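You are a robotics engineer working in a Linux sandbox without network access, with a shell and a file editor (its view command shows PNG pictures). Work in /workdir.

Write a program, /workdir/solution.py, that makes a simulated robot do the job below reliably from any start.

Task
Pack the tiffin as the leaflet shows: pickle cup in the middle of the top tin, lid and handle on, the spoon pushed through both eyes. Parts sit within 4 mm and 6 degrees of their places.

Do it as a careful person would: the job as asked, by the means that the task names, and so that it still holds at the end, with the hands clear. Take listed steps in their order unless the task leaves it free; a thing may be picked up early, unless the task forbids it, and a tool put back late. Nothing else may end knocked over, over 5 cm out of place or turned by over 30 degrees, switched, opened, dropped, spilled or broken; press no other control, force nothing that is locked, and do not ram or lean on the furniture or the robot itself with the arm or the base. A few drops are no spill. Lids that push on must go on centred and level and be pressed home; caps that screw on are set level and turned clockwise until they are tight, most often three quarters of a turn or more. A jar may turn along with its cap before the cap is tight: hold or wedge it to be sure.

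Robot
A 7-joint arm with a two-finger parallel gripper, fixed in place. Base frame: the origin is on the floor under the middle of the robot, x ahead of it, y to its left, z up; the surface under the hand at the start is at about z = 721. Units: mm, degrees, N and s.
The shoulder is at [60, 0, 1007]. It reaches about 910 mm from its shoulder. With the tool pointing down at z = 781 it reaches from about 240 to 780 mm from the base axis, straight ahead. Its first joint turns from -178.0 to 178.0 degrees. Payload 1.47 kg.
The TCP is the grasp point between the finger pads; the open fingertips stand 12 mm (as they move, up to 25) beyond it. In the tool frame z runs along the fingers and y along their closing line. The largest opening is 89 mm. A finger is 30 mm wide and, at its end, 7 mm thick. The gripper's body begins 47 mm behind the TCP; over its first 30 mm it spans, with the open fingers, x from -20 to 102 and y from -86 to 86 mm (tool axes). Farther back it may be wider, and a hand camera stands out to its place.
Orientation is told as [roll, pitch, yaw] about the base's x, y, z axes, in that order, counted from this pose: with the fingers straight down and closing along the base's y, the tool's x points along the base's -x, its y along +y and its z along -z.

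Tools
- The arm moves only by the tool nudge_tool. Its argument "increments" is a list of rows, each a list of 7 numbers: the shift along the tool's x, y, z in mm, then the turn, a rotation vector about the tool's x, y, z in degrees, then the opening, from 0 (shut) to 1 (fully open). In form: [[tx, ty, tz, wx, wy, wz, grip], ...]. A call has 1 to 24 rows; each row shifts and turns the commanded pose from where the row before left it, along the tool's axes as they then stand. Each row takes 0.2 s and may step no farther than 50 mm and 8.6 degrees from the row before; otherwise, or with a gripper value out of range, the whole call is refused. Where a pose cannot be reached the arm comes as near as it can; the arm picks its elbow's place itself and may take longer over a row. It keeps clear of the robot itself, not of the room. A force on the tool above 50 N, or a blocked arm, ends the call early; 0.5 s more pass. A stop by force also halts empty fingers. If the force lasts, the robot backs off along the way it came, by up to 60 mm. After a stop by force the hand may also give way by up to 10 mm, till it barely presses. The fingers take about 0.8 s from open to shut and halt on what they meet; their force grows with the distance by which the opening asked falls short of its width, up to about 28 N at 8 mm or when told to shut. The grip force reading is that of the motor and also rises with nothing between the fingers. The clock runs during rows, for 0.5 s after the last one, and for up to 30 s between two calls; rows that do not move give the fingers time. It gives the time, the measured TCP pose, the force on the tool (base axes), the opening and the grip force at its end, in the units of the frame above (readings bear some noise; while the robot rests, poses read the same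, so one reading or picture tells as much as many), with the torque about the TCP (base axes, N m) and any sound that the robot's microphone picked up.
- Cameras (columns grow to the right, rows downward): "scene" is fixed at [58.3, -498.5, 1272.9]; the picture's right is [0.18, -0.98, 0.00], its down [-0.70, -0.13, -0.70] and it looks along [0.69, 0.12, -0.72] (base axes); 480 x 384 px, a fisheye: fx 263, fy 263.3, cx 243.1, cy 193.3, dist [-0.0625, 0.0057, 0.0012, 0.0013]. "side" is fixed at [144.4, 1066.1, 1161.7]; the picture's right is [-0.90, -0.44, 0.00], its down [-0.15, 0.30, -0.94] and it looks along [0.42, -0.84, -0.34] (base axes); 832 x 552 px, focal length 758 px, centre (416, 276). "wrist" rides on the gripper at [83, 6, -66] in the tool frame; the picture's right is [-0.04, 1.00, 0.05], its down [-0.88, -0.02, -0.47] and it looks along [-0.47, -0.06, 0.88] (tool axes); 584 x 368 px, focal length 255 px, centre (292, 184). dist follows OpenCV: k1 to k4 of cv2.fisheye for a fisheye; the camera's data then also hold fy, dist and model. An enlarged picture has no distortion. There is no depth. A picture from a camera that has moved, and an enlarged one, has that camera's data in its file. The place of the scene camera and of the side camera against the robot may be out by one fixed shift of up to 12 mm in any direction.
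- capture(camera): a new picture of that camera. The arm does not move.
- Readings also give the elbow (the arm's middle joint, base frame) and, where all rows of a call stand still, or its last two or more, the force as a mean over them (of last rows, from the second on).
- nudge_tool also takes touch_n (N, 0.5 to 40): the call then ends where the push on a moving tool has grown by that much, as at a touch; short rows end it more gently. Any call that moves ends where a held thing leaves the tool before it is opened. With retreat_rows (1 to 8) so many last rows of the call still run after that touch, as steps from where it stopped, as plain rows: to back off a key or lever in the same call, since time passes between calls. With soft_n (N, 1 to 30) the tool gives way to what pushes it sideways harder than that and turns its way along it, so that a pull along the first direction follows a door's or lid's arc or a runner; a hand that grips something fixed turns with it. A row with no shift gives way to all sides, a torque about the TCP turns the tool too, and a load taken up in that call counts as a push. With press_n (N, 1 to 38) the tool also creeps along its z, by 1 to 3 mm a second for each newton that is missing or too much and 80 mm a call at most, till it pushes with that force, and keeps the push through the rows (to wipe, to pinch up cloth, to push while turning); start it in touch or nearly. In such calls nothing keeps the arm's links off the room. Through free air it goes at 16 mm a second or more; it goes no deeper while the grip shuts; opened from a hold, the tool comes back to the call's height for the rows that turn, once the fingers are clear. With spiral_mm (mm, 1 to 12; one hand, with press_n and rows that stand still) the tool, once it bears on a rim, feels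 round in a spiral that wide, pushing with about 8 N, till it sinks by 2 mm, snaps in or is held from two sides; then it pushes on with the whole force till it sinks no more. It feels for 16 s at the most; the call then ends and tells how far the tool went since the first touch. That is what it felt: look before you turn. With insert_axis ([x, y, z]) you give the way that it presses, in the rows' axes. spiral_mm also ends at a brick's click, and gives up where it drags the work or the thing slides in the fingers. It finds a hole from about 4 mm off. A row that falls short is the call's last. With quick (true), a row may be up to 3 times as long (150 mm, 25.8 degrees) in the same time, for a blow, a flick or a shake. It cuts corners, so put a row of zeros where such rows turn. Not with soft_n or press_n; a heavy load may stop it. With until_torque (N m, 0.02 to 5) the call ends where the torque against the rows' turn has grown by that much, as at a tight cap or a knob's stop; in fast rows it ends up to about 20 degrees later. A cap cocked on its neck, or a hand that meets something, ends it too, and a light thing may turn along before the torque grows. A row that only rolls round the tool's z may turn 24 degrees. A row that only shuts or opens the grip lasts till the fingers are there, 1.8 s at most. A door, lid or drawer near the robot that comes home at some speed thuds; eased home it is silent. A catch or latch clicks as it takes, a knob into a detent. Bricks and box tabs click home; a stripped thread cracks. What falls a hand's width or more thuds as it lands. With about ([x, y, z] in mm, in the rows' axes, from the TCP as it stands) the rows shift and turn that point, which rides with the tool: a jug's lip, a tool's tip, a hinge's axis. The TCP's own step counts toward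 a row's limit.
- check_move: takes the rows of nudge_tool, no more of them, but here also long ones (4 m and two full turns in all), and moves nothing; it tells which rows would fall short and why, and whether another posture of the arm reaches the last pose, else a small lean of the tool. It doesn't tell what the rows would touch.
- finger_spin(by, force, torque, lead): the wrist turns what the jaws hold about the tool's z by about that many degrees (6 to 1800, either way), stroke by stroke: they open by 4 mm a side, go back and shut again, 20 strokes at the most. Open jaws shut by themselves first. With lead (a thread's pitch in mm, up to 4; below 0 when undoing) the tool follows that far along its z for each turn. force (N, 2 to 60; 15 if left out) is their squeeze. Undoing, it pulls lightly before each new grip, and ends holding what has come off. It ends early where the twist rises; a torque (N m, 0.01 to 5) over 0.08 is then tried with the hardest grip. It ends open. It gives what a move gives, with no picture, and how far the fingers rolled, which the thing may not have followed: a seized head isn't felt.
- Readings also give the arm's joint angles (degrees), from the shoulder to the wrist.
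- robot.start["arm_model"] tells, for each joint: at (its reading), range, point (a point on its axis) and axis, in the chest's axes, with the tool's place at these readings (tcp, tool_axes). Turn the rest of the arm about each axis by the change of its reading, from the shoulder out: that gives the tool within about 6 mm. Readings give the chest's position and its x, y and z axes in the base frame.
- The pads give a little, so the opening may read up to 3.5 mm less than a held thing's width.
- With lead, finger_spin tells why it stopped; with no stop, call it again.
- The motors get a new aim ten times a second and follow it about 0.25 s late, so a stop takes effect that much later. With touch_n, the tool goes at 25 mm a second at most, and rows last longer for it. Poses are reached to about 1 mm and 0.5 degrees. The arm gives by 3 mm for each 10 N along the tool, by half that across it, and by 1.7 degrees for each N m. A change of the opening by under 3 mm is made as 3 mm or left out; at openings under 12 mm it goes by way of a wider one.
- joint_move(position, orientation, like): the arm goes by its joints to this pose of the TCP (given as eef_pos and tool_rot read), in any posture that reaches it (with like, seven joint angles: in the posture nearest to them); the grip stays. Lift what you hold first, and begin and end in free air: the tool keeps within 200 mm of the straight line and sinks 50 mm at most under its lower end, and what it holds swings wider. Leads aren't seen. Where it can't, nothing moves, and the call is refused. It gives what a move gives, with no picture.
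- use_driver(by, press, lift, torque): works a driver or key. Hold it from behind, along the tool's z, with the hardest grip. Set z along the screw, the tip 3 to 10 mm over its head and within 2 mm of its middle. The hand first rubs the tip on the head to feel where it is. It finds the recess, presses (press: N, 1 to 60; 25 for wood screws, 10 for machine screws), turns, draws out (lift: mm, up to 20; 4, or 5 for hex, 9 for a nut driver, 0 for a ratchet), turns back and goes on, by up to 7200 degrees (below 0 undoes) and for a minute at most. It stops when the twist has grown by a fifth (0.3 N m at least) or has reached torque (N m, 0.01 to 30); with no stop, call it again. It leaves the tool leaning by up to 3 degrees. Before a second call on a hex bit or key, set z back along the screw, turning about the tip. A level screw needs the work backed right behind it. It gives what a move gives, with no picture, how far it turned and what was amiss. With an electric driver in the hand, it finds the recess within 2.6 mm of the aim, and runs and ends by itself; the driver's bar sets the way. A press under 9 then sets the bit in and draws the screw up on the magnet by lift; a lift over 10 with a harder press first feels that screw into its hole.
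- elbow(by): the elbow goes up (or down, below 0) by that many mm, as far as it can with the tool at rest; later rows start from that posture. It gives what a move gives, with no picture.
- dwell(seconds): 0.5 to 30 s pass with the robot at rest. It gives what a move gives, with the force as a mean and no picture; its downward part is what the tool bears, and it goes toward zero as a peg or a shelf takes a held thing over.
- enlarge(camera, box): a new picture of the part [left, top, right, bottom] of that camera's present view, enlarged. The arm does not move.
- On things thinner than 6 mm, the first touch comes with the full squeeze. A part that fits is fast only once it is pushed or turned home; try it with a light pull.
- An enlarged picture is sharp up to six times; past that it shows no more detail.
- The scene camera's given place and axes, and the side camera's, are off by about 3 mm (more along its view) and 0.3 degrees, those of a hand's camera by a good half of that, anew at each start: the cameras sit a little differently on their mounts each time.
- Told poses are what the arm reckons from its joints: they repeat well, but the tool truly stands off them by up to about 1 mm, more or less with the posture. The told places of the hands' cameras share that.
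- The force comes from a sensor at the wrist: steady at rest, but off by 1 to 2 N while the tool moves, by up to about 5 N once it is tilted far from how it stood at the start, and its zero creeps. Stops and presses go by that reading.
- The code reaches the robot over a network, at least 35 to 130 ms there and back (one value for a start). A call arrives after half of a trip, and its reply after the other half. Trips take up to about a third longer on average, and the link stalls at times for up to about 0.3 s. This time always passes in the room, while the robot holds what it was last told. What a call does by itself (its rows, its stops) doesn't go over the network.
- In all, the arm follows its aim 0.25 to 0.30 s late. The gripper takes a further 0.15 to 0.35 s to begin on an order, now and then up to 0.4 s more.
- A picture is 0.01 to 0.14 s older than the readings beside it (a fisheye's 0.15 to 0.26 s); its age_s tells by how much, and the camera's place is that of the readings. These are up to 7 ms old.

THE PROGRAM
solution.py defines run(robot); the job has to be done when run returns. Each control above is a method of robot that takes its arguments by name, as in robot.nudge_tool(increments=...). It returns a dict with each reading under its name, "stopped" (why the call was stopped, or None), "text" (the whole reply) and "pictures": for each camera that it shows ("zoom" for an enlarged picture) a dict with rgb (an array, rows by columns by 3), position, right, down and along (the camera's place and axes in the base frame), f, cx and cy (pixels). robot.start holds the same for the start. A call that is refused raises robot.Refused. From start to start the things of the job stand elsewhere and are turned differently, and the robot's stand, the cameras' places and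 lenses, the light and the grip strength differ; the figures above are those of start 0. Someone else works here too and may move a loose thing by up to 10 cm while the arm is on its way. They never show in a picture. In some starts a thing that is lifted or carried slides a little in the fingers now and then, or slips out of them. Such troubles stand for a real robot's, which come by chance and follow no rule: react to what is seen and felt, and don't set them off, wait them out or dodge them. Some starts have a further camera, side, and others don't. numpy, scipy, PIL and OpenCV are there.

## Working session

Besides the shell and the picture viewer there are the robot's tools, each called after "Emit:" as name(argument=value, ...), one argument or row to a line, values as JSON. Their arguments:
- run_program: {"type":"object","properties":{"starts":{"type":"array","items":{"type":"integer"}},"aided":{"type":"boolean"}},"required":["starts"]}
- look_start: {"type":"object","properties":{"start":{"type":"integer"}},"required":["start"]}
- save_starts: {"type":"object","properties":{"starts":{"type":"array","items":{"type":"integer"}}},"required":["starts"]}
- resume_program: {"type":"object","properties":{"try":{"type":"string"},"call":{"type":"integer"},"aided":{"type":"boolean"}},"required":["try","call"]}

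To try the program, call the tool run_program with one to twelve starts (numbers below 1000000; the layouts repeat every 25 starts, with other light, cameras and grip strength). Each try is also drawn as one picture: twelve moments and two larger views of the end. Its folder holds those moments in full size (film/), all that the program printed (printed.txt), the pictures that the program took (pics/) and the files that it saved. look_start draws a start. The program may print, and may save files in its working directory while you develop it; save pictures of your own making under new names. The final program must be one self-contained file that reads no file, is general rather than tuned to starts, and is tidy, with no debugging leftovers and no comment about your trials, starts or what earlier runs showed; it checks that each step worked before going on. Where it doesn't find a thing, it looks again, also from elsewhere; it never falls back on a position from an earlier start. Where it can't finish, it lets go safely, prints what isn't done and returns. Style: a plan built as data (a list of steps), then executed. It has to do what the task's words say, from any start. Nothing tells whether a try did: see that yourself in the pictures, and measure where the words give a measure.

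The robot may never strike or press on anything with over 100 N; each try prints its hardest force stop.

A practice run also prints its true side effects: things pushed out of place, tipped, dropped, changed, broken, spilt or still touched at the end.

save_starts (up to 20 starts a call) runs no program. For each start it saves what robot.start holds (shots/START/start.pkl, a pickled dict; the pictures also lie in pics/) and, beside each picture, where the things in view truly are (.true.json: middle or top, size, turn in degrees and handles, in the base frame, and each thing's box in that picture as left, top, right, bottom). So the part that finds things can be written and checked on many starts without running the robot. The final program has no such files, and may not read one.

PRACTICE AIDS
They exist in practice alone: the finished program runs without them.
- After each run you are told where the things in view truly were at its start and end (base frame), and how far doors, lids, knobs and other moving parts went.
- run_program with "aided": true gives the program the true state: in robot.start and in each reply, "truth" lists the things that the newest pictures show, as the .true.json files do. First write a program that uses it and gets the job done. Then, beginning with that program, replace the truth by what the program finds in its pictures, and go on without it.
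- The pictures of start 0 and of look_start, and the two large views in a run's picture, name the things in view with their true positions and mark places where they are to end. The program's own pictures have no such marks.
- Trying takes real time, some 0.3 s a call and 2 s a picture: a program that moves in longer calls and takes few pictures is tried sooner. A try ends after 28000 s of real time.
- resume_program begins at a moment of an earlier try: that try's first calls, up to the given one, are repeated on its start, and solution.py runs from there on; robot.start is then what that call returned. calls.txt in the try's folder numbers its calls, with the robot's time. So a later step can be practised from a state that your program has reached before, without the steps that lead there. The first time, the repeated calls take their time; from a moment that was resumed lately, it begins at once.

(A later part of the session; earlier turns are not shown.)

```bash
cd /workdir && cat src/a_geo.py src/b_arm.py src/c_shapes.py
```

```text
"""Pack the tiffin: three tins, pickle cup, lid, handle and locking spoon.

Lengths are mm, angles degrees, forces N. Poses are 4 x 4 matrices in the base frame.
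"""
from contextlib import suppress
from dataclasses import dataclass, replace
from functools import lru_cache
from itertools import product

import cv2
import numpy as np
from scipy import ndimage
from scipy.spatial.transform import Rotation

# ---------------------------------------------------------------- geometry

UP = np.array([0.0, 0.0, 1.0])


def shift(x=0.0, y=0.0, z=0.0):
    pose = np.eye(4)
    pose[:3, 3] = x, y, z
    return pose


def turn(x=0.0, y=0.0, z=0.0):
    """The pose that turns by a rotation vector."""
    pose = np.eye(4)
    pose[:3, :3] = cv2.Rodrigues(np.radians([x, y, z]))[0]
    return pose


def inverse(pose):
    return np.linalg.inv(pose)


def carry(pose, points):
    """Points given in a pose's own axes, in the axes of its parent."""
    return np.asarray(points, float) @ pose[:3, :3].T + pose[:3, 3]


def nudged(pose, delta):
    """A pose shifted and turned along its own axes by six numbers."""
    return pose @ shift(*delta[:3]) @ turn(*delta[3:])


def difference(a, b):
    """The six numbers that nudge pose a to pose b."""
    step = inverse(a) @ b
    return np.r_[step[:3, 3], Rotation.from_matrix(step[:3, :3]).as_rotvec(degrees=True)]


def length(vector):
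    return float(np.linalg.norm(vector))


def unit(vectors):
    return vectors / (np.linalg.norm(vectors, axis=-1, keepdims=True) + 1e-9)


def heading(vector):
    return float(np.degrees(np.arctan2(vector[1], vector[0])))


def toward(angle):
    return np.array([np.cos(np.radians(angle)), np.sin(np.radians(angle)), 0.0])


def wrap(angle, period=360.0):
    return (angle + period / 2) % period - period / 2


def tilt_of(pose):
    return float(np.degrees(np.arccos(min(1.0, abs(pose[2, 2])))))


def upright(pose):
    """The level pose with the same place and heading."""
    return shift(*pose[:3, 3]) @ turn(z=heading(pose[:3, 0]))


class Trouble(Exception):
    """A step did not work as it should."""


# ---------------------------------------------------------------- arm

SHOULDER = np.array([60.0, 0.0, 1007.0])
UPPER_ARM, FOREARM = 297.7, 351.2
WRIST_BACK, WRIST_ASIDE = 247.0, 76.0   # the wrist joint, behind the TCP and off the tool's axis
FULL_STRETCH = 644.0                    # from the shoulder to the wrist joint
SENSOR_BACK = 155.0                     # the force sensor, behind the TCP
FULL_OPENING = 88.8
DOWN = turn(y=180)                      # the tool's axes with the fingers straight down


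def wrist_of(pose):
    """The wrist joint, and the direction from it to the tool's axis, with the elbow up."""
    axis = pose[:3, 2]
    behind = pose[:3, 3] - WRIST_BACK * axis
    away = behind - SHOULDER
    outward = unit(away - (away @ axis) * axis)
    return behind - WRIST_ASIDE * outward, outward


def spin_of(pose):
    """The last joint's angle: 0 with the camera on the side away from the robot."""
    outward = wrist_of(pose)[1]
    return -heading(outward @ pose[:3, :3])


def stretch_of(pose):
    return length(wrist_of(pose)[0] - SHOULDER)


def strain(pose):
    """How awkward a pose is for the arm."""
    stretch, spin = stretch_of(pose), abs(spin_of(pose))
    if not 200 < stretch < FULL_STRETCH or spin > 163:
        return np.inf
    return 0.3 * max(0, stretch - 620, 280 - stretch) + 0.01 * spin + 0.1 * max(0, spin - 130) + 0.3 * tilt_of(pose)


def within_reach(pose):
    """The pose, drawn toward the robot as far as is needed to reach it."""
    for _ in range(100):
        if stretch_of(pose) > FULL_STRETCH:
            pose = shift(*-3 * toward(heading(pose[:3, 3] - SHOULDER))) @ pose
    return pose


def forearm_points(pose):
    """Points on the underside and the flanks of the wrist and the forearm."""
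    wrist = wrist_of(pose)[0]
    stretch, back = length(SHOULDER - wrist), unit(SHOULDER - wrist)
    bend = np.arccos(np.clip((stretch ** 2 + FOREARM ** 2 - UPPER_ARM ** 2) / (2 * stretch * FOREARM), -1, 1))
    aside = unit(np.cross(back, UP))
    along = np.cos(bend) * back + np.sin(bend) * np.cross(aside, back)
    spine = np.vstack([np.linspace(carry(pose, -WRIST_BACK * UP), wrist, 8), np.linspace(wrist, wrist + 250 * along, 25)])
    return np.vstack([spine + 52 * (np.sin(angle) * aside - np.cos(angle) * UP) for angle in np.linspace(-1.6, 1.6, 15)])


def to_polar(pose):
    """Bearing, radius, height, spin and lean: moves that are straight in these suit the joints."""
    offset = pose[:3, 3] - SHOULDER
    bearing = heading(offset)
    local = turn(z=-bearing) @ pose
    axis = np.cross(-UP, local[:3, 2])
    lean = unit(axis) * np.degrees(np.arcsin(min(1.0, length(axis))))
    spin = -heading((turn(*-lean) @ local)[:3, 0])
    return np.array([bearing, length(offset[:2]), pose[2, 3], spin, lean[0], lean[1]])


def from_polar(polar):
    bearing, radius, height, spin, lean_x, lean_y = polar
    return (shift(*SHOULDER[:2]) @ turn(z=bearing) @ shift(radius, 0, height)
            @ turn(lean_x, lean_y) @ turn(z=180 - spin) @ DOWN)


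class Arm:
    """Moves to absolute poses, on top of the robot's relative rows."""

    def __init__(self, robot):
        self.robot = robot
        self.note(robot.start)
        self.aim = self.pose
        self.grip = min(1.0, self.opening / FULL_OPENING)

    def note(self, reply):
        self.reply = reply
        self.pose = shift(*reply["eef_pos"])
        self.pose[:3, :3] = Rotation.from_euler("xyz", reply["tool_rot"], degrees=True).as_matrix() @ DOWN[:3, :3]
        self.opening = reply["opening"]

    def follow(self, poses, **options):
        """Go through poses, a row each. False if a touch that was asked for ended the move."""
        for first in range(0, len(poses), 24):
            chain = [self.aim] + poses[first:first + 24]
            rows = [[*difference(a, b).round(4).tolist(), self.grip] for a, b in zip(chain, chain[1:])]
            self.note(self.robot.nudge_tool(increments=rows, **options))
            self.aim = chain[-1]
            stop = self.reply["stopped"] or ("out of reach" if "out of reach" in self.reply["text"] else None)
            if stop:
                self.aim = self.pose
                if "as was asked" in stop:
                    return False
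                raise Trouble(stop)
        return True

    def through(self, goals, step, **options):
        """Move straight from goal to goal, by step mm a row at most."""
        poses = []
        for start, goal in zip([self.aim] + goals, goals):
            delta = difference(start, goal)
            rows = int(max(length(delta[:3]) / step, length(delta[3:]) / 8)) + 1
            poses += [nudged(start, delta * (k + 1) / rows) for k in range(rows)]
        return self.follow(poses + goals[-1:], **options)

    def line(self, goal, step=20.0, **options):
        return self.through([goal], step, **options)

    def way(self, goal, step=35.0):
        """Poses that lead round the robot, easing in and out, without passing the last joint's end."""
        start, end = to_polar(self.aim), to_polar(goal)
        joint = self.reply["joint angles"][6]
        start[3] = joint + wrap(start[3] - joint)
        for rows in range(2, 200):
            shares = np.interp(np.arange(rows + 1) / rows, [0, 0.15, 0.85, 1], [0, 0.09, 0.91, 1])
            poses = [from_polar(start + (end - start) * share) for share in shares]
            deltas = [difference(a, b) for a, b in zip(poses, poses[1:])]
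            if all(length(delta[:3]) < step and length(delta[3:]) < 7.5 for delta in deltas):
                break
        return poses[1:] + [goal]

    def swing(self, goal):
        self.follow(self.way(goal))

    def rest(self, pose=None, fine=False):
        """Stand still, after a small step to pose if one is given; gives the force on the tool.

        With fine it gives the torque on the wrist sensor instead, over the lever of the TCP: that
        tells of any push that bends the hand aside, and the arm's moves do not upset it.
        """
        self.follow([self.aim if pose is None else pose] * 4)
        reply = self.reply
        if fine:
            return np.divide(reply["moment"], SENSOR_BACK / 1000) + np.cross(self.pose[:3, 2], reply["contact_force"])
        return np.array(reply.get("mean force", reply["contact_force"]))

    def feel(self, goal, limit, careful=8.0, stride=1.2, fine=False):
        """Go straight from free air to goal, unless a push of limit N is met: gives that push, else None.

        The force is only exact at rest, so the last careful mm, and what follows any hint of a
        touch, are taken in strides with a rest after each. A stride also makes up for the arm's drift.
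        """
        back = difference(goal, self.aim)
        whole = left = length(back[:3])
        zero, push, strides = self.rest(fine=fine), np.zeros(3), 0
        while left > 0:
            if length(push) < 0.4:
                self.aim = shift(*0.25 * (self.pose - self.aim)[:3, 3]) @ self.aim
            if strides <= 0 and left > careful + stride:
                if not self.line(nudged(goal, back * careful / whole), step=4, touch_n=max(limit, 2.0)):
                    strides = 3 + limit / stride
                left = round(length(difference(goal, self.aim)[:3]), 3)
                continue
            strides, left = strides - 1, max(0.0, left - stride)
            push = self.rest(nudged(goal, back * left / whole), fine) - zero
            log('      stride', left, (self.pose - self.aim)[:3, 3], push)
            if length(push) > limit:
                return push
        return None

    def jaws(self, opening):
        self.grip = float(np.clip(opening / FULL_OPENING, 0, 1))
        self.rest()

    @property
    def wound(self):
        """Whether the upper arm has twisted far out of the plain posture."""
        return abs(self.reply["joint angles"][2]) > 50

    def unwind(self, goal):
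        """Go by the joints into the plain elbow-up posture."""
        angles = Rotation.from_matrix((goal @ DOWN)[:3, :3]).as_euler("xyz", degrees=True)
        like = [to_polar(goal)[0], 0, 0, 90, 0, 90, spin_of(goal)]
        self.note(self.robot.joint_move(position=goal[:3, 3].tolist(), orientation=angles.tolist(),
                                        like=[float(a) for a in like]))
        self.aim = goal if length(difference(self.pose, goal)) < 3 else self.pose


# ---------------------------------------------------------------- shapes
# A solid is a convex body, as rows of planes (normal, offset). Edges are rows of (point, tangent,
# sign, bulge, wall). With sign 1 the side to the tangent's left, as it is seen, is the brighter
# one; with sign 0 either may be. The outline of a rod is seen by bulge to the right of its axis.
# An edge with a wall lies that far down one that faces to the tangent's right (below 0: left).


def box(xs, ys, zs):
    low, high = np.array([sorted(xs), sorted(ys), sorted(zs)]).T
    return np.c_[np.vstack([np.eye(3), -np.eye(3)]), np.r_[high, -low]]


def drum(radius, bottom, top):
    sides = [[*toward(angle), radius] for angle in range(0, 360, 18)]
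    return np.array(sides + [[0, 0, 1, top], [0, 0, -1, -bottom]])


def path(corners, sign=0, gap=2.0):
    edges = []
    for a, b in zip(np.array(corners[:-1], float), np.array(corners[1:], float)):
        count = max(1, round(length(b - a) / gap))
        edges += [[*(a + (b - a) * (k + 0.5) / count), *unit(b - a), sign, 0, 0] for k in range(count)]
    return np.array(edges)


def outline(corners, z, sign=0, gap=2.0):
    return path([(x, y, z) for x, y in corners + corners[:1]], sign, gap)


def oblong(xs, ys, z, sign=0, gap=2.0):
    (x0, x1), (y0, y1) = sorted(xs), sorted(ys)
    return outline([(x0, y0), (x1, y0), (x1, y1), (x0, y1)], z, sign, gap)


def oval(x, along, across, z, sign, angles):
    c, s = np.cos(np.radians(angles)), np.sin(np.radians(angles))
    tangents = unit(np.c_[-along * s, across * c, 0 * c])
    return np.c_[x + along * c, across * s, z + 0 * c, tangents, sign + 0 * c, 0 * c, 0 * c]


def ring(radius, z, sign, wall=0.0):
    edges = oval(0, radius, radius, z, sign, np.arange(0, 360, 4 if radius > 30 else 8))
    edges[:, 8] = wall
    return edges


def rod(axis, radius):
    """Both outlines of a round rod that runs along the given edges."""
    return np.vstack([np.c_[axis[:, :6], side * (axis[:, 6:] + [0, radius, 0])] for side in (1, -1)])


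@dataclass(eq=False)
class Shape:
    edges: np.ndarray
    solids: list
    levels: tuple           # heights over the table at which its flat outline is looked for
    flat: np.ndarray        # the edges of that outline
    period: float = 0.0     # the turn after which it looks the same; 0 if it is round
    proof: float = 0.55     # the share of its edges that must be matched to take it as seen

    @property
    def top(self):
        return max(solid[solid[:, 2].argmax(), 3] for solid in self.solids)


TIN_RADIUS, TIN_WALL, TIN_HEIGHT = 50.0, 3.0, 48.0
POST_X, POST_TOP, EYE_Z = 53.5, 176.0, 164.5     # the frame's two posts stand on its x axis
POST_FACE = POST_X + 1.5
BAR_Z = 50.0                                     # the handle's bar, over its plate
HEAD, BLADE, BLADE_THICKNESS = 57.5, 126.5, 2.5  # the spoon: bowl and shoulder, then the blade


def tin_shape():
    rim = np.vstack([ring(TIN_RADIUS, 47.2, 1), ring(TIN_RADIUS - TIN_WALL, 46.8, -1)])
    paint = [ring(TIN_RADIUS, 44.9, 1, 2.2), ring(TIN_RADIUS - TIN_WALL, 44.8, -1, -2.2)]
    return Shape(np.vstack([rim, *paint]), [drum(TIN_RADIUS - 0.8, 0, 44.7)], (47,), rim)


def cup_shape():
    rim = np.vstack([ring(20, 25.3, 1), ring(17.7, 25.3, -1)])
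    return Shape(rim, [drum(19.7, 0, 25)], (25.3,), rim)


def lid_shape():
    edge = ring(50, 8, 1)
    return Shape(np.vstack([edge, ring(13, 26.5, -1)]), [drum(49, 0, 7.5), drum(12.5, 6, 26)], (8,), edge)


def frame_shape():
    foot = ring(51, 8, 1)
    edges, solids = [foot], [drum(50, 0, 7.5)]
    for side in (-1, 1):
        faces = side * (POST_X - 1.5), side * (POST_X + 1.5)
        for x in faces:
            edges += [path([(x, y, 10), (x, y, 150)], gap=5) for y in (-9, 9)]
            edges.append(path([(x, -9, 150), (x, -9, 170), (x, -4, POST_TOP), (x, 4, POST_TOP),
                               (x, 9, 170), (x, 9, 150)], gap=1.2))
            edges.append(path([(x, -5.3, 161), (x, -5.3, 168), (x, 5.3, 168), (x, 5.3, 161),
                               (x, -5.3, 161)], gap=1.5))
        edges += [path([(x, y, POST_TOP) for x in faces], gap=1) for y in (-4, 4)]
        taper = [[0, y * 0.768, 0.64, 115.7] for y in (-1, 1)]
        solids += [box(faces, (-9, 9), (0, 161)), np.vstack([box(faces, (-9, 9), (168, POST_TOP)), taper]),
                   box(faces, (-9, -5.3), (160, 169)), box(faces, (5.3, 9), (160, 169))]
    return Shape(np.vstack(edges), solids, (8,), foot, 180, 0.45)


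def handle_shape():
    slots = [oblong((side * 50.5, side * 56.5), (-10.3, 10.3), 4, -1, 1.3) for side in (-1, 1)]
    plate = np.vstack([oblong((-62.5, 62.5), (-15, 15), 4, 1)] + slots)
    bar = drum(8, -45, 45)[:, [2, 1, 0, 3]]
    bar[:, 3] += BAR_Z * bar[:, 2]
    return Shape(plate, [box((-62.5, 62.5), (-15, 15), (0, 3.9)), bar], (4,), plate, 180, 0.66)


def toppled_shape():
    """The handle on its side: the plate's upper edge, the upper wires and, toward y, the bar."""
    lie = shift(0, -1.3, 15.5) @ turn(x=-99)
    strip = path([(-62.5, -15, 0), (62.5, -15, 0), (62.5, -15, 4), (-62.5, -15, 4), (-62.5, -15, 0)], 1)
    wires = [rod(path([(x, -10, 6), (x, -10, 26), (x, -3, 42)], 1), 1.7) for x in (-38.5, 38.5)]
    edges = np.vstack([strip, *wires, rod(path([(-42, 0, BAR_Z), (42, 0, BAR_Z)], -1), 7.5)])
    edges[:, :3], edges[:, 3:6] = carry(lie, edges[:, :3]), edges[:, 3:6] @ lie[:3, :3].T
    solids = [box((-62, 62), (1, 4), (0, 29)), box((-44, 44), (43, 53), (0, 12))]
    return Shape(edges, solids, (28,), edges[edges[:, 2] > 15], 360, 0.66)


def spoon_shape():
    """Origin: on the top face, where the blade leaves the shoulder; x runs to the tip."""
    half = [(-22, 7.2), (0, 7.2), (0, 3.4), (BLADE - 7, 3.4), (BLADE, 1.4)]
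    stem = path([(x, -y, 0) for x, y in half] + [(x, y, 0) for x, y in half[::-1]], 1)
    edges = np.vstack([stem, oval(-39.5, 18, 12.5, 0, 1, np.arange(30, 331, 6))])
    solids = [box((0, BLADE), (-3.4, 3.4), (-2.4, -0.1)), box((-HEAD, 0), (-12.5, 12.5), (-5, -0.1))]
    return Shape(edges, solids, (7, 20), edges, 360, 0.76)


TINS = ("green tin", "red tin", "blue tin")
SHAPES = {**dict.fromkeys(TINS, tin_shape()), "lid": lid_shape(), "frame": frame_shape(), "cup": cup_shape(),
          "handle": handle_shape(), "toppled handle": toppled_shape(), "spoon": spoon_shape()}
PARTS = (*TINS, "lid", "frame", "cup", "handle", "spoon")
POSTS = SHAPES["frame"].edges[len(SHAPES["frame"].flat):]
SPOON_HEAD = replace(SHAPES["spoon"], edges=SHAPES["spoon"].edges[SHAPES["spoon"].edges[:, 0] < 1], proof=0.45)


def fingertip(opening):
    """How far the fingertips stand beyond the TCP: the fingers swing on links as they open."""
    return float(np.interp(opening, [0, 15, 30, 45, 60, 75, 89], [24.5, 25.2, 24.9, 23.5, 21.1, 17.3, 12.1]))


def finger_boxes(opening):
    tip, pad, boxes = fingertip(opening), opening / 2, []
    for side in (-1, 1):
        boxes += [((-15, 15), (side * pad, side * (pad + 7)), (tip - 45, tip)),
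                  ((-11, 11), (side * pad, side * (pad + 14)), (tip - 45, tip - 6)),
                  ((-16, 16), (side * pad / 2, side * (pad + 24)), (-47, tip - 42)),
                  ((-8, 8), (side * pad, side * (pad * 0.7 + 56)), (-75, tip - 56))]
    return boxes


BODY_BOXES = [((-30, 34), (-62, 62), (-90, -46)), ((-38, 38), (-60, 60), (-250, -90)),
              ((-56, -30), (-20, 20), (-128, -86)),     # the box on the back
              ((30, 90), (-16, 16), (-138, -88)),       # the camera's bracket
              ((68, 124), (-28, 28), (-112, -64))]      # the camera


@lru_cache(None)
def hand_points(opening):
    """Points that fill the hand, in the tool's axes."""
    return np.array([point for xs, ys, zs in finger_boxes(opening) + BODY_BOXES
                     for point in product(np.linspace(*xs, int(np.ptp(xs) / 8) + 2),
                                          np.linspace(*ys, int(np.ptp(ys) / 8) + 2), np.linspace(*zs, 3))])


def placed(solids, pose):
    normals = [solid[:, :3] @ pose[:3, :3].T for solid in solids]
    return [np.c_[n, solid[:, 3] + n @ pose[:3, 3]] for n, solid in zip(normals, solids)]


def hidden(points, eye, solids):
    """Which points have a solid between them and the eye."""
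    covered = np.zeros(len(points), bool)
    for solid in solids:
        room = solid[:, 3] - 0.05 - points @ solid[:, :3].T
        rate = (eye - points) @ solid[:, :3].T + 1e-9
        enter = np.where(rate < 0, room / rate, 0).max(1)
        leave = np.where(rate > 0, room / rate, 1).min(1)
        covered |= enter < leave
    return covered
```

```bash
cd /workdir && cat src/d_vision.py dev/log.py dev/r9.py dev/restore.py last sm
```

```text
# ---------------------------------------------------------------- vision

GLARE = 0.5     # pixels by which the edge of bright steel usually seems to lie farther out


class View:
    """One picture of the wrist camera, with the hand as it stood."""

    def __init__(self, picture, hand, opening, correction):
        self.rgb = picture["rgb"]
        self.told = shift(*picture["position"])
        self.told[:3, :3] = np.c_[picture["right"], picture["down"], picture["along"]]
        self.pose = self.told @ correction
        self.focal = picture["f"]
        self.centre = np.array([picture["cx"], picture["cy"]]) - 0.5
        self.size = np.array(self.rgb.shape[1::-1])
        self.hand = hand
        self.fingers = placed([box(*sides) + [0, 0, 0, 1.5] for sides in finger_boxes(opening) + BODY_BOXES[:1]], hand)
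        self.tones = np.log(cv2.GaussianBlur(self.rgb.astype(np.float32), (0, 0), 0.9) + 40)

    def pixels(self, local):
        return local[..., :2] / np.maximum(local[..., 2:], 1.0) * self.focal + self.centre

    def project(self, points):
        return self.pixels(carry(inverse(self.pose), points))

    def shows(self, points, solids=()):
        pixels = self.project(points)
        seen = ((pixels > 3) & (pixels < self.size - 4)).all(1)
        seen[seen] = ~hidden(points[seen], self.pose[:3, 3], self.fingers + list(solids))
        return seen


def sample(image, pixels):
    return cv2.remap(image, pixels.astype(np.float32), None, cv2.INTER_LINEAR, borderMode=cv2.BORDER_REPLICATE)


class Probe:
    """The steps in colour that one view shows across a shape's edges, up to reach mm from them."""

    def __init__(self, shape, local, view, reach, solids):
        pose, edges = view.pose @ local, shape.edges.copy()
        to_eye = inverse(local)[:3, 3] - edges[:, :3]
        right = np.cross(edges[:, 3:6], to_eye)
        edges[:, :3] += edges[:, 7:8] * unit(right)
        wall_pixels = -edges[:, 8] * right[:, 2] * view.focal / (to_eye ** 2).sum(1)
        edges = edges[(edges[:, 8] == 0) | (wall_pixels > 3)]
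        edges = edges[view.shows(carry(pose, edges[:, :3]), placed(shape.solids, pose) + solids)]
        self.view, self.points, self.signs = view, edges[:, :3], edges[:, 6]
        if not len(edges):
            return
        self.pixels = view.pixels(carry(local, self.points))
        along = unit(view.pixels(carry(local, self.points + 0.1 * edges[:, 3:6])) - self.pixels)
        self.normals = np.c_[along[:, 1], -along[:, 0]]
        self.scale = view.focal / np.median(carry(local, self.points)[:, 2])
        half = int(reach * self.scale) + 4
        offsets = np.arange(-half, half + 1.0)
        grid = self.pixels[:, None] + offsets[:, None] * self.normals[:, None]

        def slope(direction):
            return sum(sample(view.tones, grid + (k * along + direction)[:, None])
                       - sample(view.tones, grid + (k * along - direction)[:, None]) for k in (-1.5, 0, 1.5)) / 3

        across = slope(self.normals)
        strength = np.linalg.norm(across, axis=2)
        darkest = sample(view.tones, grid).argmin(2)[..., None]
        fitting = np.take_along_axis(across, darkest, 2)[..., 0] * self.signs[:, None] >= 0
        fitting &= strength > 2 * np.linalg.norm(slope(along), axis=2)
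        before, here, after = strength[:, :-2], strength[:, 1:-1], strength[:, 2:]
        peak = (here > before) & (here >= after) & fitting[:, 1:-1] & (here > 0.025)
        self.offsets = offsets[1:-1] + peak * 0.5 * (before - after) / np.minimum(before + after - 2 * here, -1e-6)
        self.weights = peak * here ** 2 / (here ** 2 + 0.12 ** 2)

    def moved(self, local):
        """How far each edge point moves across its edge, in pixels, if the shape is at local."""
        return ((self.view.pixels(carry(local, self.points)) - self.pixels) * self.normals).sum(1)

    def hits(self, glare=0.0):
        near = np.abs(self.offsets + glare * self.signs[:, None]) < max(1.0, 0.5 * self.scale)
        return np.minimum(1.0, 4 * (self.weights * near).max(1))


def align(pairs, place, spread, reach, solids=()):
    """Fit edge models to pictures.

    pairs holds (shape, view); place(x, k) is pair k's shape in its camera's axes for the unknowns
    x, which are expected within spread of zero. Gives x and, for each pair, how well each edge
    point that should be seen is matched (0 to 1). One more unknown is kept inside: the pixels by
    which glare widens what is bright.
    """
    spread = np.r_[spread, 0.15]
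    free = np.flatnonzero(spread)
    x = np.zeros(len(spread))

    def probes(within):
        found = {k: Probe(shape, place(x[:-1], k), view, within, list(solids)) for k, (shape, view) in enumerate(pairs)}
        return {k: probe for k, probe in found.items() if len(probe.points)}

    for within in (reach, max(reach / 3, 1.5), 1.2):
        found = probes(within)
        tries = (x + 0.01 * np.eye(len(x)))[free[:-1], :-1]
        slopes = {k: np.stack([probe.moved(place(y, k)) / 0.01 for y in tries] + [-probe.signs], 1)
                  for k, probe in found.items()}
        step = np.zeros(len(free))
        for width in np.geomspace(within / 1.5, within / 4, 10):
            normal, right = np.diag(spread[free] ** -2.0), -x[free] / spread[free] ** 2
            for k, probe in found.items():
                offsets = probe.offsets + (GLARE + x[-1]) * probe.signs[:, None]
                blur = max(width * probe.scale, 0.9)
                pull = probe.weights * np.exp(-0.5 * ((offsets - (slopes[k] @ step)[:, None]) / blur) ** 2)
                total = pull.sum(1) + 1e-9
                weighted = slopes[k].T * (total / (total + 0.2) / (0.7 + 0.15 * probe.scale) ** 2)
                normal += weighted @ slopes[k]
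                right += weighted @ ((pull * offsets).sum(1) / total)
            step = np.linalg.solve(normal, right)
        x[free] += step
    found = probes(1.0)
    return x[:-1], [found[k].hits(GLARE + x[-1]) if k in found else np.zeros(0) for k in range(len(pairs))]


def fit(shape, pose, views, spread, reach, solids, pivot=(0, 0, 0)):
    """The pose near the given one that suits the views best, and the share of its edges that are seen."""
    def moved(x):
        return nudged(pose @ centre, x) @ back

    centre, back = shift(*pivot), inverse(shift(*pivot))
    eyes = [inverse(view.pose) for view in views]
    x, hits = align([(shape, view) for view in views], lambda x, k: eyes[k] @ moved(x), spread, reach, solids)
    hits = np.concatenate(hits)
    return moved(x), float(hits.sum() / max(len(hits), 40))


def edge_field(views, xs, ys, z, signed):
    """Directions of the edges that the views show on a level grid, as a mean of vectors up to 1 long."""
    grid = np.dstack([*np.meshgrid(xs, ys), np.full((len(ys), len(xs)), z)])
    total, count = np.zeros((2, len(ys), len(xs)), np.float32), np.full(grid.shape[:2], 0.2, np.float32)
    for view in views:
        coarse = grid[2::4, 2::4]
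        seen = view.shows(coarse.reshape(-1, 3)).reshape(coarse.shape[:2]).astype(np.uint8)
        if not seen.any():
            continue
        seen = cv2.resize(cv2.erode(seen, None), (len(xs), len(ys)))
        coarseness = (xs[1] - xs[0]) * view.focal / (view.pose[2, 3] - z)
        tones = sample(cv2.GaussianBlur(view.tones, (0, 0), 0.5 * coarseness), view.project(grid))
        tones = tones.min(2) if signed else tones
        dx, dy = (cv2.Sobel(tones, cv2.CV_32F, *order, scale=0.25) for order in ((1, 0), (0, 1)))
        if signed:
            total += seen * np.array([dx, dy]) / np.sqrt(dx ** 2 + dy ** 2 + 0.2 ** 2)
        else:
            doubled = np.array([dx ** 2 - dy ** 2, 2 * dx * dy]).sum(3)
            total += seen * doubled / ((dx ** 2 + dy ** 2).sum(2) + 0.12 ** 2)
        count += seen
    return total / count


def candidates(shape, views, table, middle, span, count):
    """The level poses within span of middle at which a shape's flat outline matches best."""
    cell = 1.5
    xs, ys = (np.arange(m - span, m + span, cell) for m in middle[:2])
    signed = shape.flat[:, 6].any()
    centre = shape.flat[:, :3].mean(0)
    half = int(np.linalg.norm(shape.flat[:, :3] - centre, axis=1).max() / cell) + 4
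    is_round = np.ptp(np.linalg.norm(shape.flat[:, :2], axis=1)) < 5
    found = []
    for level in shape.levels:
        directions = edge_field(views, xs, ys, table + level, signed)
        for angle in [0] if is_round else np.arange(0, shape.period, 3):
            cells = np.rint(carry(turn(z=angle), shape.flat[:, :3] - centre) / cell).astype(int) + half
            tx, ty, _ = carry(turn(z=angle), shape.flat[:, 3:6]).T
            score = 0
            for layer, values in zip(directions, np.array([-ty, tx]) * shape.flat[:, 6] if signed
                                     else (ty ** 2 - tx ** 2, -2 * tx * ty)):
                kernel = np.zeros((2 * half + 1,) * 2, np.float32)
                np.add.at(kernel, (cells[:, 1], cells[:, 0]), values / len(values))
                score = score + cv2.filter2D(layer, -1, cv2.GaussianBlur(kernel, (0, 0), 0.6),
                                             borderType=cv2.BORDER_CONSTANT)
            for _ in range(count if is_round else 2):
                _, best, _, (i, j) = cv2.minMaxLoc(score)
                found.append((best, shift(xs[i], ys[j], table + level) @ turn(z=angle) @ shift(*-centre)))
                cv2.circle(score, (i, j), 8, -1, -1)
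    kept = []
    for score, pose in sorted(found, key=lambda item: -item[0]):
        if len(kept) < count and all(length(difference(other, pose)[[0, 1, 5]]) > 12 for _, other in kept):
            kept.append((score, pose))
    return kept


def stereo(view, others):
    """The points in space on which a view and its near neighbours agree."""
    columns, rows = np.meshgrid(*map(np.arange, view.size))
    rays = np.dstack([(np.dstack([columns, rows]) - view.centre) / view.focal, np.ones(rows.shape)])
    nearness = np.linspace(1 / 2500, 1 / 130, 80)

    def detail(tones):
        return tones - 0.8 * cv2.blur(tones, (15, 15))

    own, costs = detail(view.tones), np.zeros((len(nearness), *rows.shape), np.float32)
    for other in others:
        between, theirs = inverse(other.pose) @ view.pose, detail(other.tones)
        turned = (rays @ between[:3, :3].T).astype(np.float32)
        for cost, near in zip(costs, nearness):
            pixels = other.pixels(turned + np.float32(near * between[:3, 3]))
            cost += cv2.blur(np.minimum(np.abs(sample(theirs, pixels) - own).sum(2), 0.5), (5, 5))
    best = np.clip(costs.argmin(0), 1, len(nearness) - 2)
    before, least, after = (costs[best + k, rows, columns] for k in (-1, 0, 1))
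    for k in range(-3, 4):
        costs[np.clip(best + k, 0, len(nearness) - 1), rows, columns] = np.inf
    smooth = cv2.morphologyEx(best.astype(np.uint8), cv2.MORPH_GRADIENT, np.ones((3, 3))) <= 1
    sure = smooth & (least + 0.02 < 0.8 * costs.min(0)) & (least < np.minimum(before, after))
    level = best[sure] + 0.5 * (before - after)[sure] / (np.maximum(before, after) - least)[sure]
    points = carry(view.pose, rays[sure] / np.interp(level, range(len(nearness)), nearness)[:, None])
    points = points[points[:, 2] > 600]
    for each in [view] + others:
        points = points[each.shows(points)]
    return points


def colour_at(points, normals, views):
    """The middle colour of those points that face the cameras; None if too few do."""
    colours = np.zeros((0, 3))
    for view in views:
        seen = view.shows(points) & ((unit(view.pose[:3, 3] - points) * normals).sum(1) > 0.2)
        columns, rows = np.rint(view.project(points[seen])).astype(int).T
        colours = np.vstack([colours, view.rgb[rows, columns]])
    return np.median(colours, 0) if len(colours) >= 8 else None


def looks_like(name, pose, views):
    """Whether the colours at a pose are those of the named thing."""
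    def band(radius, z, facing=0):
        points = ring(radius, z, 0)[:, :3]
        normals = facing * unit(points * [1, 1, 0]) if facing else points * 0 + UP
        return np.array([carry(pose, points), normals @ pose[:3, :3].T])

    if name in TINS:
        paint = colour_at(*np.hstack([band(TIN_RADIUS, 32, 1), band(TIN_RADIUS - TIN_WALL, 37, -1)]), views)
        channel = ("red", "green", "blue").index(name.split()[0])
        return paint is not None and paint[channel] > (1.9, 1.1, 1.1)[channel] * np.delete(paint, channel).max()
    if name == "cup":
        pickle = colour_at(*band(10, 25), views)
        return pickle is not None and pickle[0] > 1.6 * pickle[1:].max()
    if name == "lid":
        knob, steel = colour_at(*band(7, 27), views), colour_at(*band(42, 9), views)
        if knob is None or steel is None:
            return False
        return knob.sum() < 0.75 * steel.sum() and np.ptp(knob) < 0.48 * knob.max()
    return True


def turned_to_posts(pose, views, solids):
    """The frame's pose, turned about its axis to the places where the views hint at the posts' edges."""
    fence = Shape(np.array([[*(54.2 * toward(angle) + z * UP), *UP, 0, 0, 0]
                            for angle in range(360) for z in range(25, 170, 12)]), [], (), np.zeros(0))
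    total, count = np.zeros(180), np.ones(180)
    for view in views:
        probe = Probe(fence, inverse(view.pose) @ pose, view, 1.0, solids)
        if len(probe.points):
            angles = np.rint(np.degrees(np.arctan2(probe.points[:, 1], probe.points[:, 0]))).astype(int) % 180
            total += np.bincount(angles, probe.hits(), 180)
            count += np.bincount(angles, minlength=180)
    profile = ndimage.gaussian_filter1d(total / count, 1.2, mode="wrap")
    pairs = profile * np.roll(profile, -19)
    peaks = np.argsort(-pairs * (pairs == ndimage.maximum_filter1d(pairs, 9, mode="wrap")))[:4]
    return [pose @ turn(z=peak + 9.5) for peak in peaks]


def sight_tins(views, table):
    """The tin rims that the views from one place show: (its name or None, pose, eye)."""
    sightings = []
    for score, pose in candidates(SHAPES[TINS[0]], views, table, views[0].hand[:3, 3], 560, 3):
        if score > 0.25:
            names = [name for name in TINS if looks_like(name, pose, views)]
            sightings.append((names[0] if names else None, pose, views[0].pose[:3, 3]))
    return sightings


def cross_sightings(sightings):
    """The poses of the named tins, at the one height at which their lines of sight meet best."""
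    sightings = [sighting for sighting in sightings if sighting[0]]
    names = sorted({name for name, _, _ in sightings})
    rows, sides = [], []
    for name, pose, eye in sightings:
        rim = carry(pose, TIN_HEIGHT * UP)
        slope = (eye - rim)[:2] / (eye - rim)[2]
        rows += list(np.c_[np.eye(2, 2 * len(names), 2 * names.index(name)), -slope])
        sides += list(rim[:2] - slope * pose[2, 3])
    answer = np.linalg.lstsq(np.array(rows), np.array(sides), rcond=None)[0]
    return {name: shift(*answer[2 * k:2 * k + 2], answer[-1]) for k, name in enumerate(names)}


def calibrate(stations, poses):
    """How the camera is off its told place, and the poses, from round things seen from many stations.

    The unknowns: the camera's error, the table's, each thing's, and the arm's at each station.
    """
    names = list(poses)
    seen = [(i, j, view) for i, name in enumerate(names) for j, views in enumerate(stations) for view in views
            if view.shows(carry(poses[name], SHAPES[name].flat[:, :3])).mean() > 0.6]

    def thing(x, i):
        return shift(*x[7 + 2 * i:9 + 2 * i], x[6]) @ poses[names[i]]

    def place(x, k):
        i, j, view = seen[k]
        slack = x[7 + 2 * len(names):].reshape(-1, 6)[j]
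        return inverse(nudged(view.pose, x[:6] + slack)) @ thing(x, i)

    spread = [1.5, 1.5, 2, 0.15, 0.15, 0.15, 5] + [5, 5] * len(names) + ([0.2] * 3 + [0.02] * 3) * len(stations)
    x, _ = align([(SHAPES[names[i]], view) for i, _, view in seen], place, spread, 7)
    return nudged(np.eye(4), x[:6]), {name: thing(x, i) for i, name in enumerate(names)}


def refit(name, shape, pose, views, solids, reach=6):
    """A standing or lying thing's pose near the given one, and the share of its edges that are matched."""
    spread = [4, 4, 0, 0, 0, 3 if shape.period else 0]
    if length((views[0].hand - views[-1].hand)[:3, 3]) > 40:    # two places tell heights, too
        spread[2:5] = (6, 0.5, 6) if name == "spoon" else (0.15, 0, 0)
    for within in (reach, 2.5):
        pose, share = fit(shape, pose, views, spread, within, solids)
    return pose, share


def search(name, shape, views, floor, middle, span, solids):
    """The best pose for a thing at the height floor and within span of middle, or None."""
    best, found = 0, None
    options = candidates(shape, views, floor, middle, span, 6)
    for score, start in options:
        if score < max(0.15, 0.6 * options[0][0]):
            break
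        for pose in turned_to_posts(start, views, solids) if name == "frame" else [start]:
            pose, share = refit(name, shape, pose, views, solids)
            log('    search', name, score, share, pose[:3, 3], looks_like(name, pose, views))
            if share > shape.proof and score + share > best and looks_like(name, pose, views):
                best, found = score + share, pose
    return found


class Camera:
    """The wrist camera."""

    def __init__(self, robot, arm):
        self.robot, self.arm = robot, arm
        self.correction = np.eye(4)
        self.plain = self.shoot()
        self.mount = inverse(arm.pose) @ self.plain.told

    def shoot(self, middle=None, zoom=1.0):
        if middle is None:
            picture = self.robot.capture(camera="wrist")["pictures"]["wrist"]
        else:
            extent = np.rint(self.plain.size / zoom)
            corner = np.clip(np.rint(middle - extent / 2), 0, self.plain.size - extent)
            part = np.r_[corner, corner + extent].astype(int).tolist()
            picture = self.robot.enlarge(camera="wrist", box=part)["pictures"]["zoom"]
        return View(picture, self.arm.pose, self.arm.opening, self.correction)

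    def quarters(self):
        """The whole view, as four enlarged pictures."""
        return [self.shoot(self.plain.size * corner, 1.88) for corner in product((0, 1), repeat=2)]

    def close_up(self, points, margin=10.0):
        """An enlarged picture of points and so many mm round them."""
        local = carry(inverse(self.arm.pose @ self.mount @ self.correction), points)
        pixels, border = self.plain.pixels(local), margin * self.plain.focal / max(local[:, 2].mean(), 50)
        low, high = np.clip([pixels.min(0) - border, pixels.max(0) + border], 0, self.plain.size)
        return self.shoot((low + high) / 2, np.clip((self.plain.size / (high - low + 1)).min(), 1.05, 6))




import pickle, time, traceback
np.set_printoptions(precision=2,suppress=True,linewidth=200)
NAME={'green tin':'green tiffin tin','red tin':'red tiffin tin','blue tin':'blue tiffin tin','lid':'tiffin lid','frame':'tiffin frame','cup':'pickle cup','handle':'tiffin handle','spoon':'locking spoon','toppled handle':'tiffin handle'}
TR={}; ST=dict(calls=0,t=0,n=0); LOG=open('log.txt','w'); FITS=open('fits.pkl','wb')
def log(*a):
    if a[0]=='STEP' and 'P' in ST:
        P=ST['P']; pickle.dump(({k:(v.astype(np.float16) if k in('clutter','area') else v) for k,v in vars(P.world).items() if k not in('clutter','area')},P.camera.correction,P.grip and vars(P.grip)),open(f"state{ST['calls']}.pkl",'wb'))
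    print(f"[{ST['calls']} {ST['t']:.0f}s]",*[round(float(v),2) if isinstance(v,(float,np.floating)) else v for v in a],file=LOG,flush=True)
def true_pose(n):
    t=TR[NAME[n]]
    if n=='spoon': return shift(*t['centre'])@turn(z=t['yaw']+180)@turn(y=-t['tilt'])@shift(-34.5,0,2.6)
    return shift(*t['centre'])@shift(z=-t['size'][2]/2)@turn(z=t['yaw'])
def err(n,p):
    if NAME[n] not in TR: return ''
    q=true_pose(n); return f"err {(p-q)[:3,3].round(1)} {wrap(heading(p[:3,0])-heading(q[:3,0]),SHAPES[n].period or .001):.1f} tilt {TR[NAME[n]]['tilt']}"
def log_world(P):
    ST['P']=P; np.savez_compressed('maps.npz',clutter=P.world.clutter,area=P.world.area)
    for n,p in P.world.poses.items(): log('  found',n,p[:3,3],err(n,p))
    h=P.world.heights()[400:840,280:840]; im=cv2.applyColorMap(((h-P.world.table)/300*255).clip(0,255).astype(np.uint8),cv2.COLORMAP_TURBO); im[h==0]=0; cv2.imwrite('map.png',im[::-1,::-1])
def log_busy(b): cv2.imwrite('busy.png',(b[400:840,280:840][::-1,::-1]*200).clip(0,255).astype(np.uint8))
def log_fit(tag,P,n,pose,share,views,d):
    ims=[]
    for v in views:
        im=v.rgb[...,::-1].copy(); pr=Probe(P.world.shape(n),inverse(v.pose)@pose,v,1.0,P.world.solids(v.hand,n))
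        if len(pr.points):
            for p,h in zip(pr.pixels,pr.hits(GLARE)): cv2.circle(im,tuple(int(x) for x in np.rint(p*16)),18,(0,255,0) if h>.5 else (255,0,255),-1,cv2.LINE_AA,4)
        ims.append(im)
    f=''
    if ims:
        while len(ims)>3 and len(ims)%3: ims.append(ims[0]*0)
        H=max(i.shape[0] for i in ims); W=max(i.shape[1] for i in ims); ims=[cv2.copyMakeBorder(i,0,H-i.shape[0],0,W-i.shape[1],0) for i in ims]
        ST['n']+=1; f=f"f{ST['n']:02d}.jpg"; cv2.imwrite(f,np.vstack([np.hstack(ims[k:k+3]) for k in range(0,len(ims),3)]))
    log(tag,n,share,d,err(n,pose),f)
    if views: pickle.dump(dict(tag=tag.strip(),name=n,pose=pose,share=share,f=f,truth=TR.get(NAME[n]),grip=P.grip and P.grip.point,solids=P.world.solids(views[-1].hand,n),views=[{**{k:x for k,x in vars(v).items() if k not in('rgb','tones')},'jpg':cv2.imencode('.jpg',v.rgb,[1,97,7,0x111111])[1]} for v in views]),FITS); FITS.flush()
class Spy:
    def __init__(s,r): s.r=r; s.start=r.start; s.Refused=r.Refused
    def __getattr__(s,k):
        def call(**kw):
            ST['calls']+=1; r=getattr(s.r,k)(**kw); ST['t']=r.get('time',ST['t']); TR.update({t['name']:t for t in r.get('truth',[])})
            for l in r['text'].split('\n'):
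                if 'sound' in l or 'heard' in l: log('SOUND',l)
            if 'out of reach' in r['text']: log('REACH',r['text'][:600].replace('\n',' | '),r.get('joint angles'))
            return r
        return call
_run=run
def run(robot):
    t0=time.process_time()
    try: _run(Spy(robot))
    except Exception: log('CRASH',traceback.format_exc()); print('CRASH')
    pickle.dump(TR,open('TR.pkl','wb'))
    log('END cpu',time.process_time()-t0)
def _run(robot):
    P=restore(robot,'036_start204',928); P.grip=SPOON_GRIP; P.arm.grip=0.0
    w=P.world; arm=P.arm; arm.rest()
    home=P.way_to_go(arm.pose@w.hold)[1]@shift(z=2.25)
    for gap in (26,50,80,105,116):
        P.advance(home@shift(-gap),home[:3,0]*(1 if gap>26 else -1),1.5,0,careful=2,fine=True)
        arm.jaws(28)
        P.recover(PLAN[9]); log('gap',gap,TR['locking spoon']['centre'],TR['locking spoon']['tilt'],TR['locking spoon']['yaw'])
        if w.poses['spoon'][2,3]<w.table+50: break
        P.draw_out(); P.grip=SPOON_GRIP
        P.convey(home @ shift(-BLADE - 16, 0, 35)); P.gauge_tip(home)

def restore(robot,d,n):
    P=Packer(robot); ST['P']=P; d='/workdir/runs/'+d
    v,P.camera.correction,g=pickle.load(open(f'{d}/state{n}.pkl','rb')); vars(P.world).update(v); vars(P.world).update(np.load(d+'/maps.npz'))
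    return P
def go(P,robot,k):
    for step in PLAN[k:]+[LAST_STEP]:
        print(step.text,carry_out(P,step,robot.Refused))
#!/bin/sh
d=$(ls -d /workdir/runs/* | tail -1); grep -v -E "stride|joints|glance|search|lift 0|advance None|convey|opening|posts${2:+|$2}" $d/log.txt | sed 's/  */ /g' | cut -c1-140 | head -${1:-30}
#!/bin/sh
for d in /workdir/runs/$1*; do echo "== $(basename $d)"; grep -E "TROUB|REACH|SLID|SOUND|put aside [^s]|LOST|SOUGHT|CRASH|Error|pick.*cost ([2-9][0-9]|[0-9]{3})\.${2:+|$2}" $d/log.txt | cut -c1-140 | sed 's/  */ /g' | head -${3:-14}; echo "contacts: $(grep -c 'advance \[' $d/log.txt)"; done
```

```bash
cd /workdir && ls runs | tail -8; ls runs/041*/; ./last 50
```

```text
036_start209
036_start210
036_start211
037_start204
038_start204
039_start204
040_start204
041_start204
TR.pkl
calls.txt
f01.jpg
film
film.png
fits.pkl
log.txt
pics
printed.txt
solution.py
[10 1265s] LOST spoon 28.1 [588.85 327.59 890.1 ]
[20 1275s] HANGS spoon 0.28 [-41.15 -0.63 -35.5 0.06 -48.47 -1.88] err [-12.6 28.2 44.7] -1.6 tilt 48 f01.jpg
[35 1290s] UNWIND [6.0, 0.3, 53.9, 112.9, -0.5, 38.9, 0.3]
[42 1306s] SOUGHT spoon [600.93 318.16 759.67] err [ -8. 31.6 -48.4] -2.1 tilt 48
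[42 1306s] gap 26 [598.0, 309.0, 832.0] 48 -64.0
[42 1306s] END cpu 19.64
```

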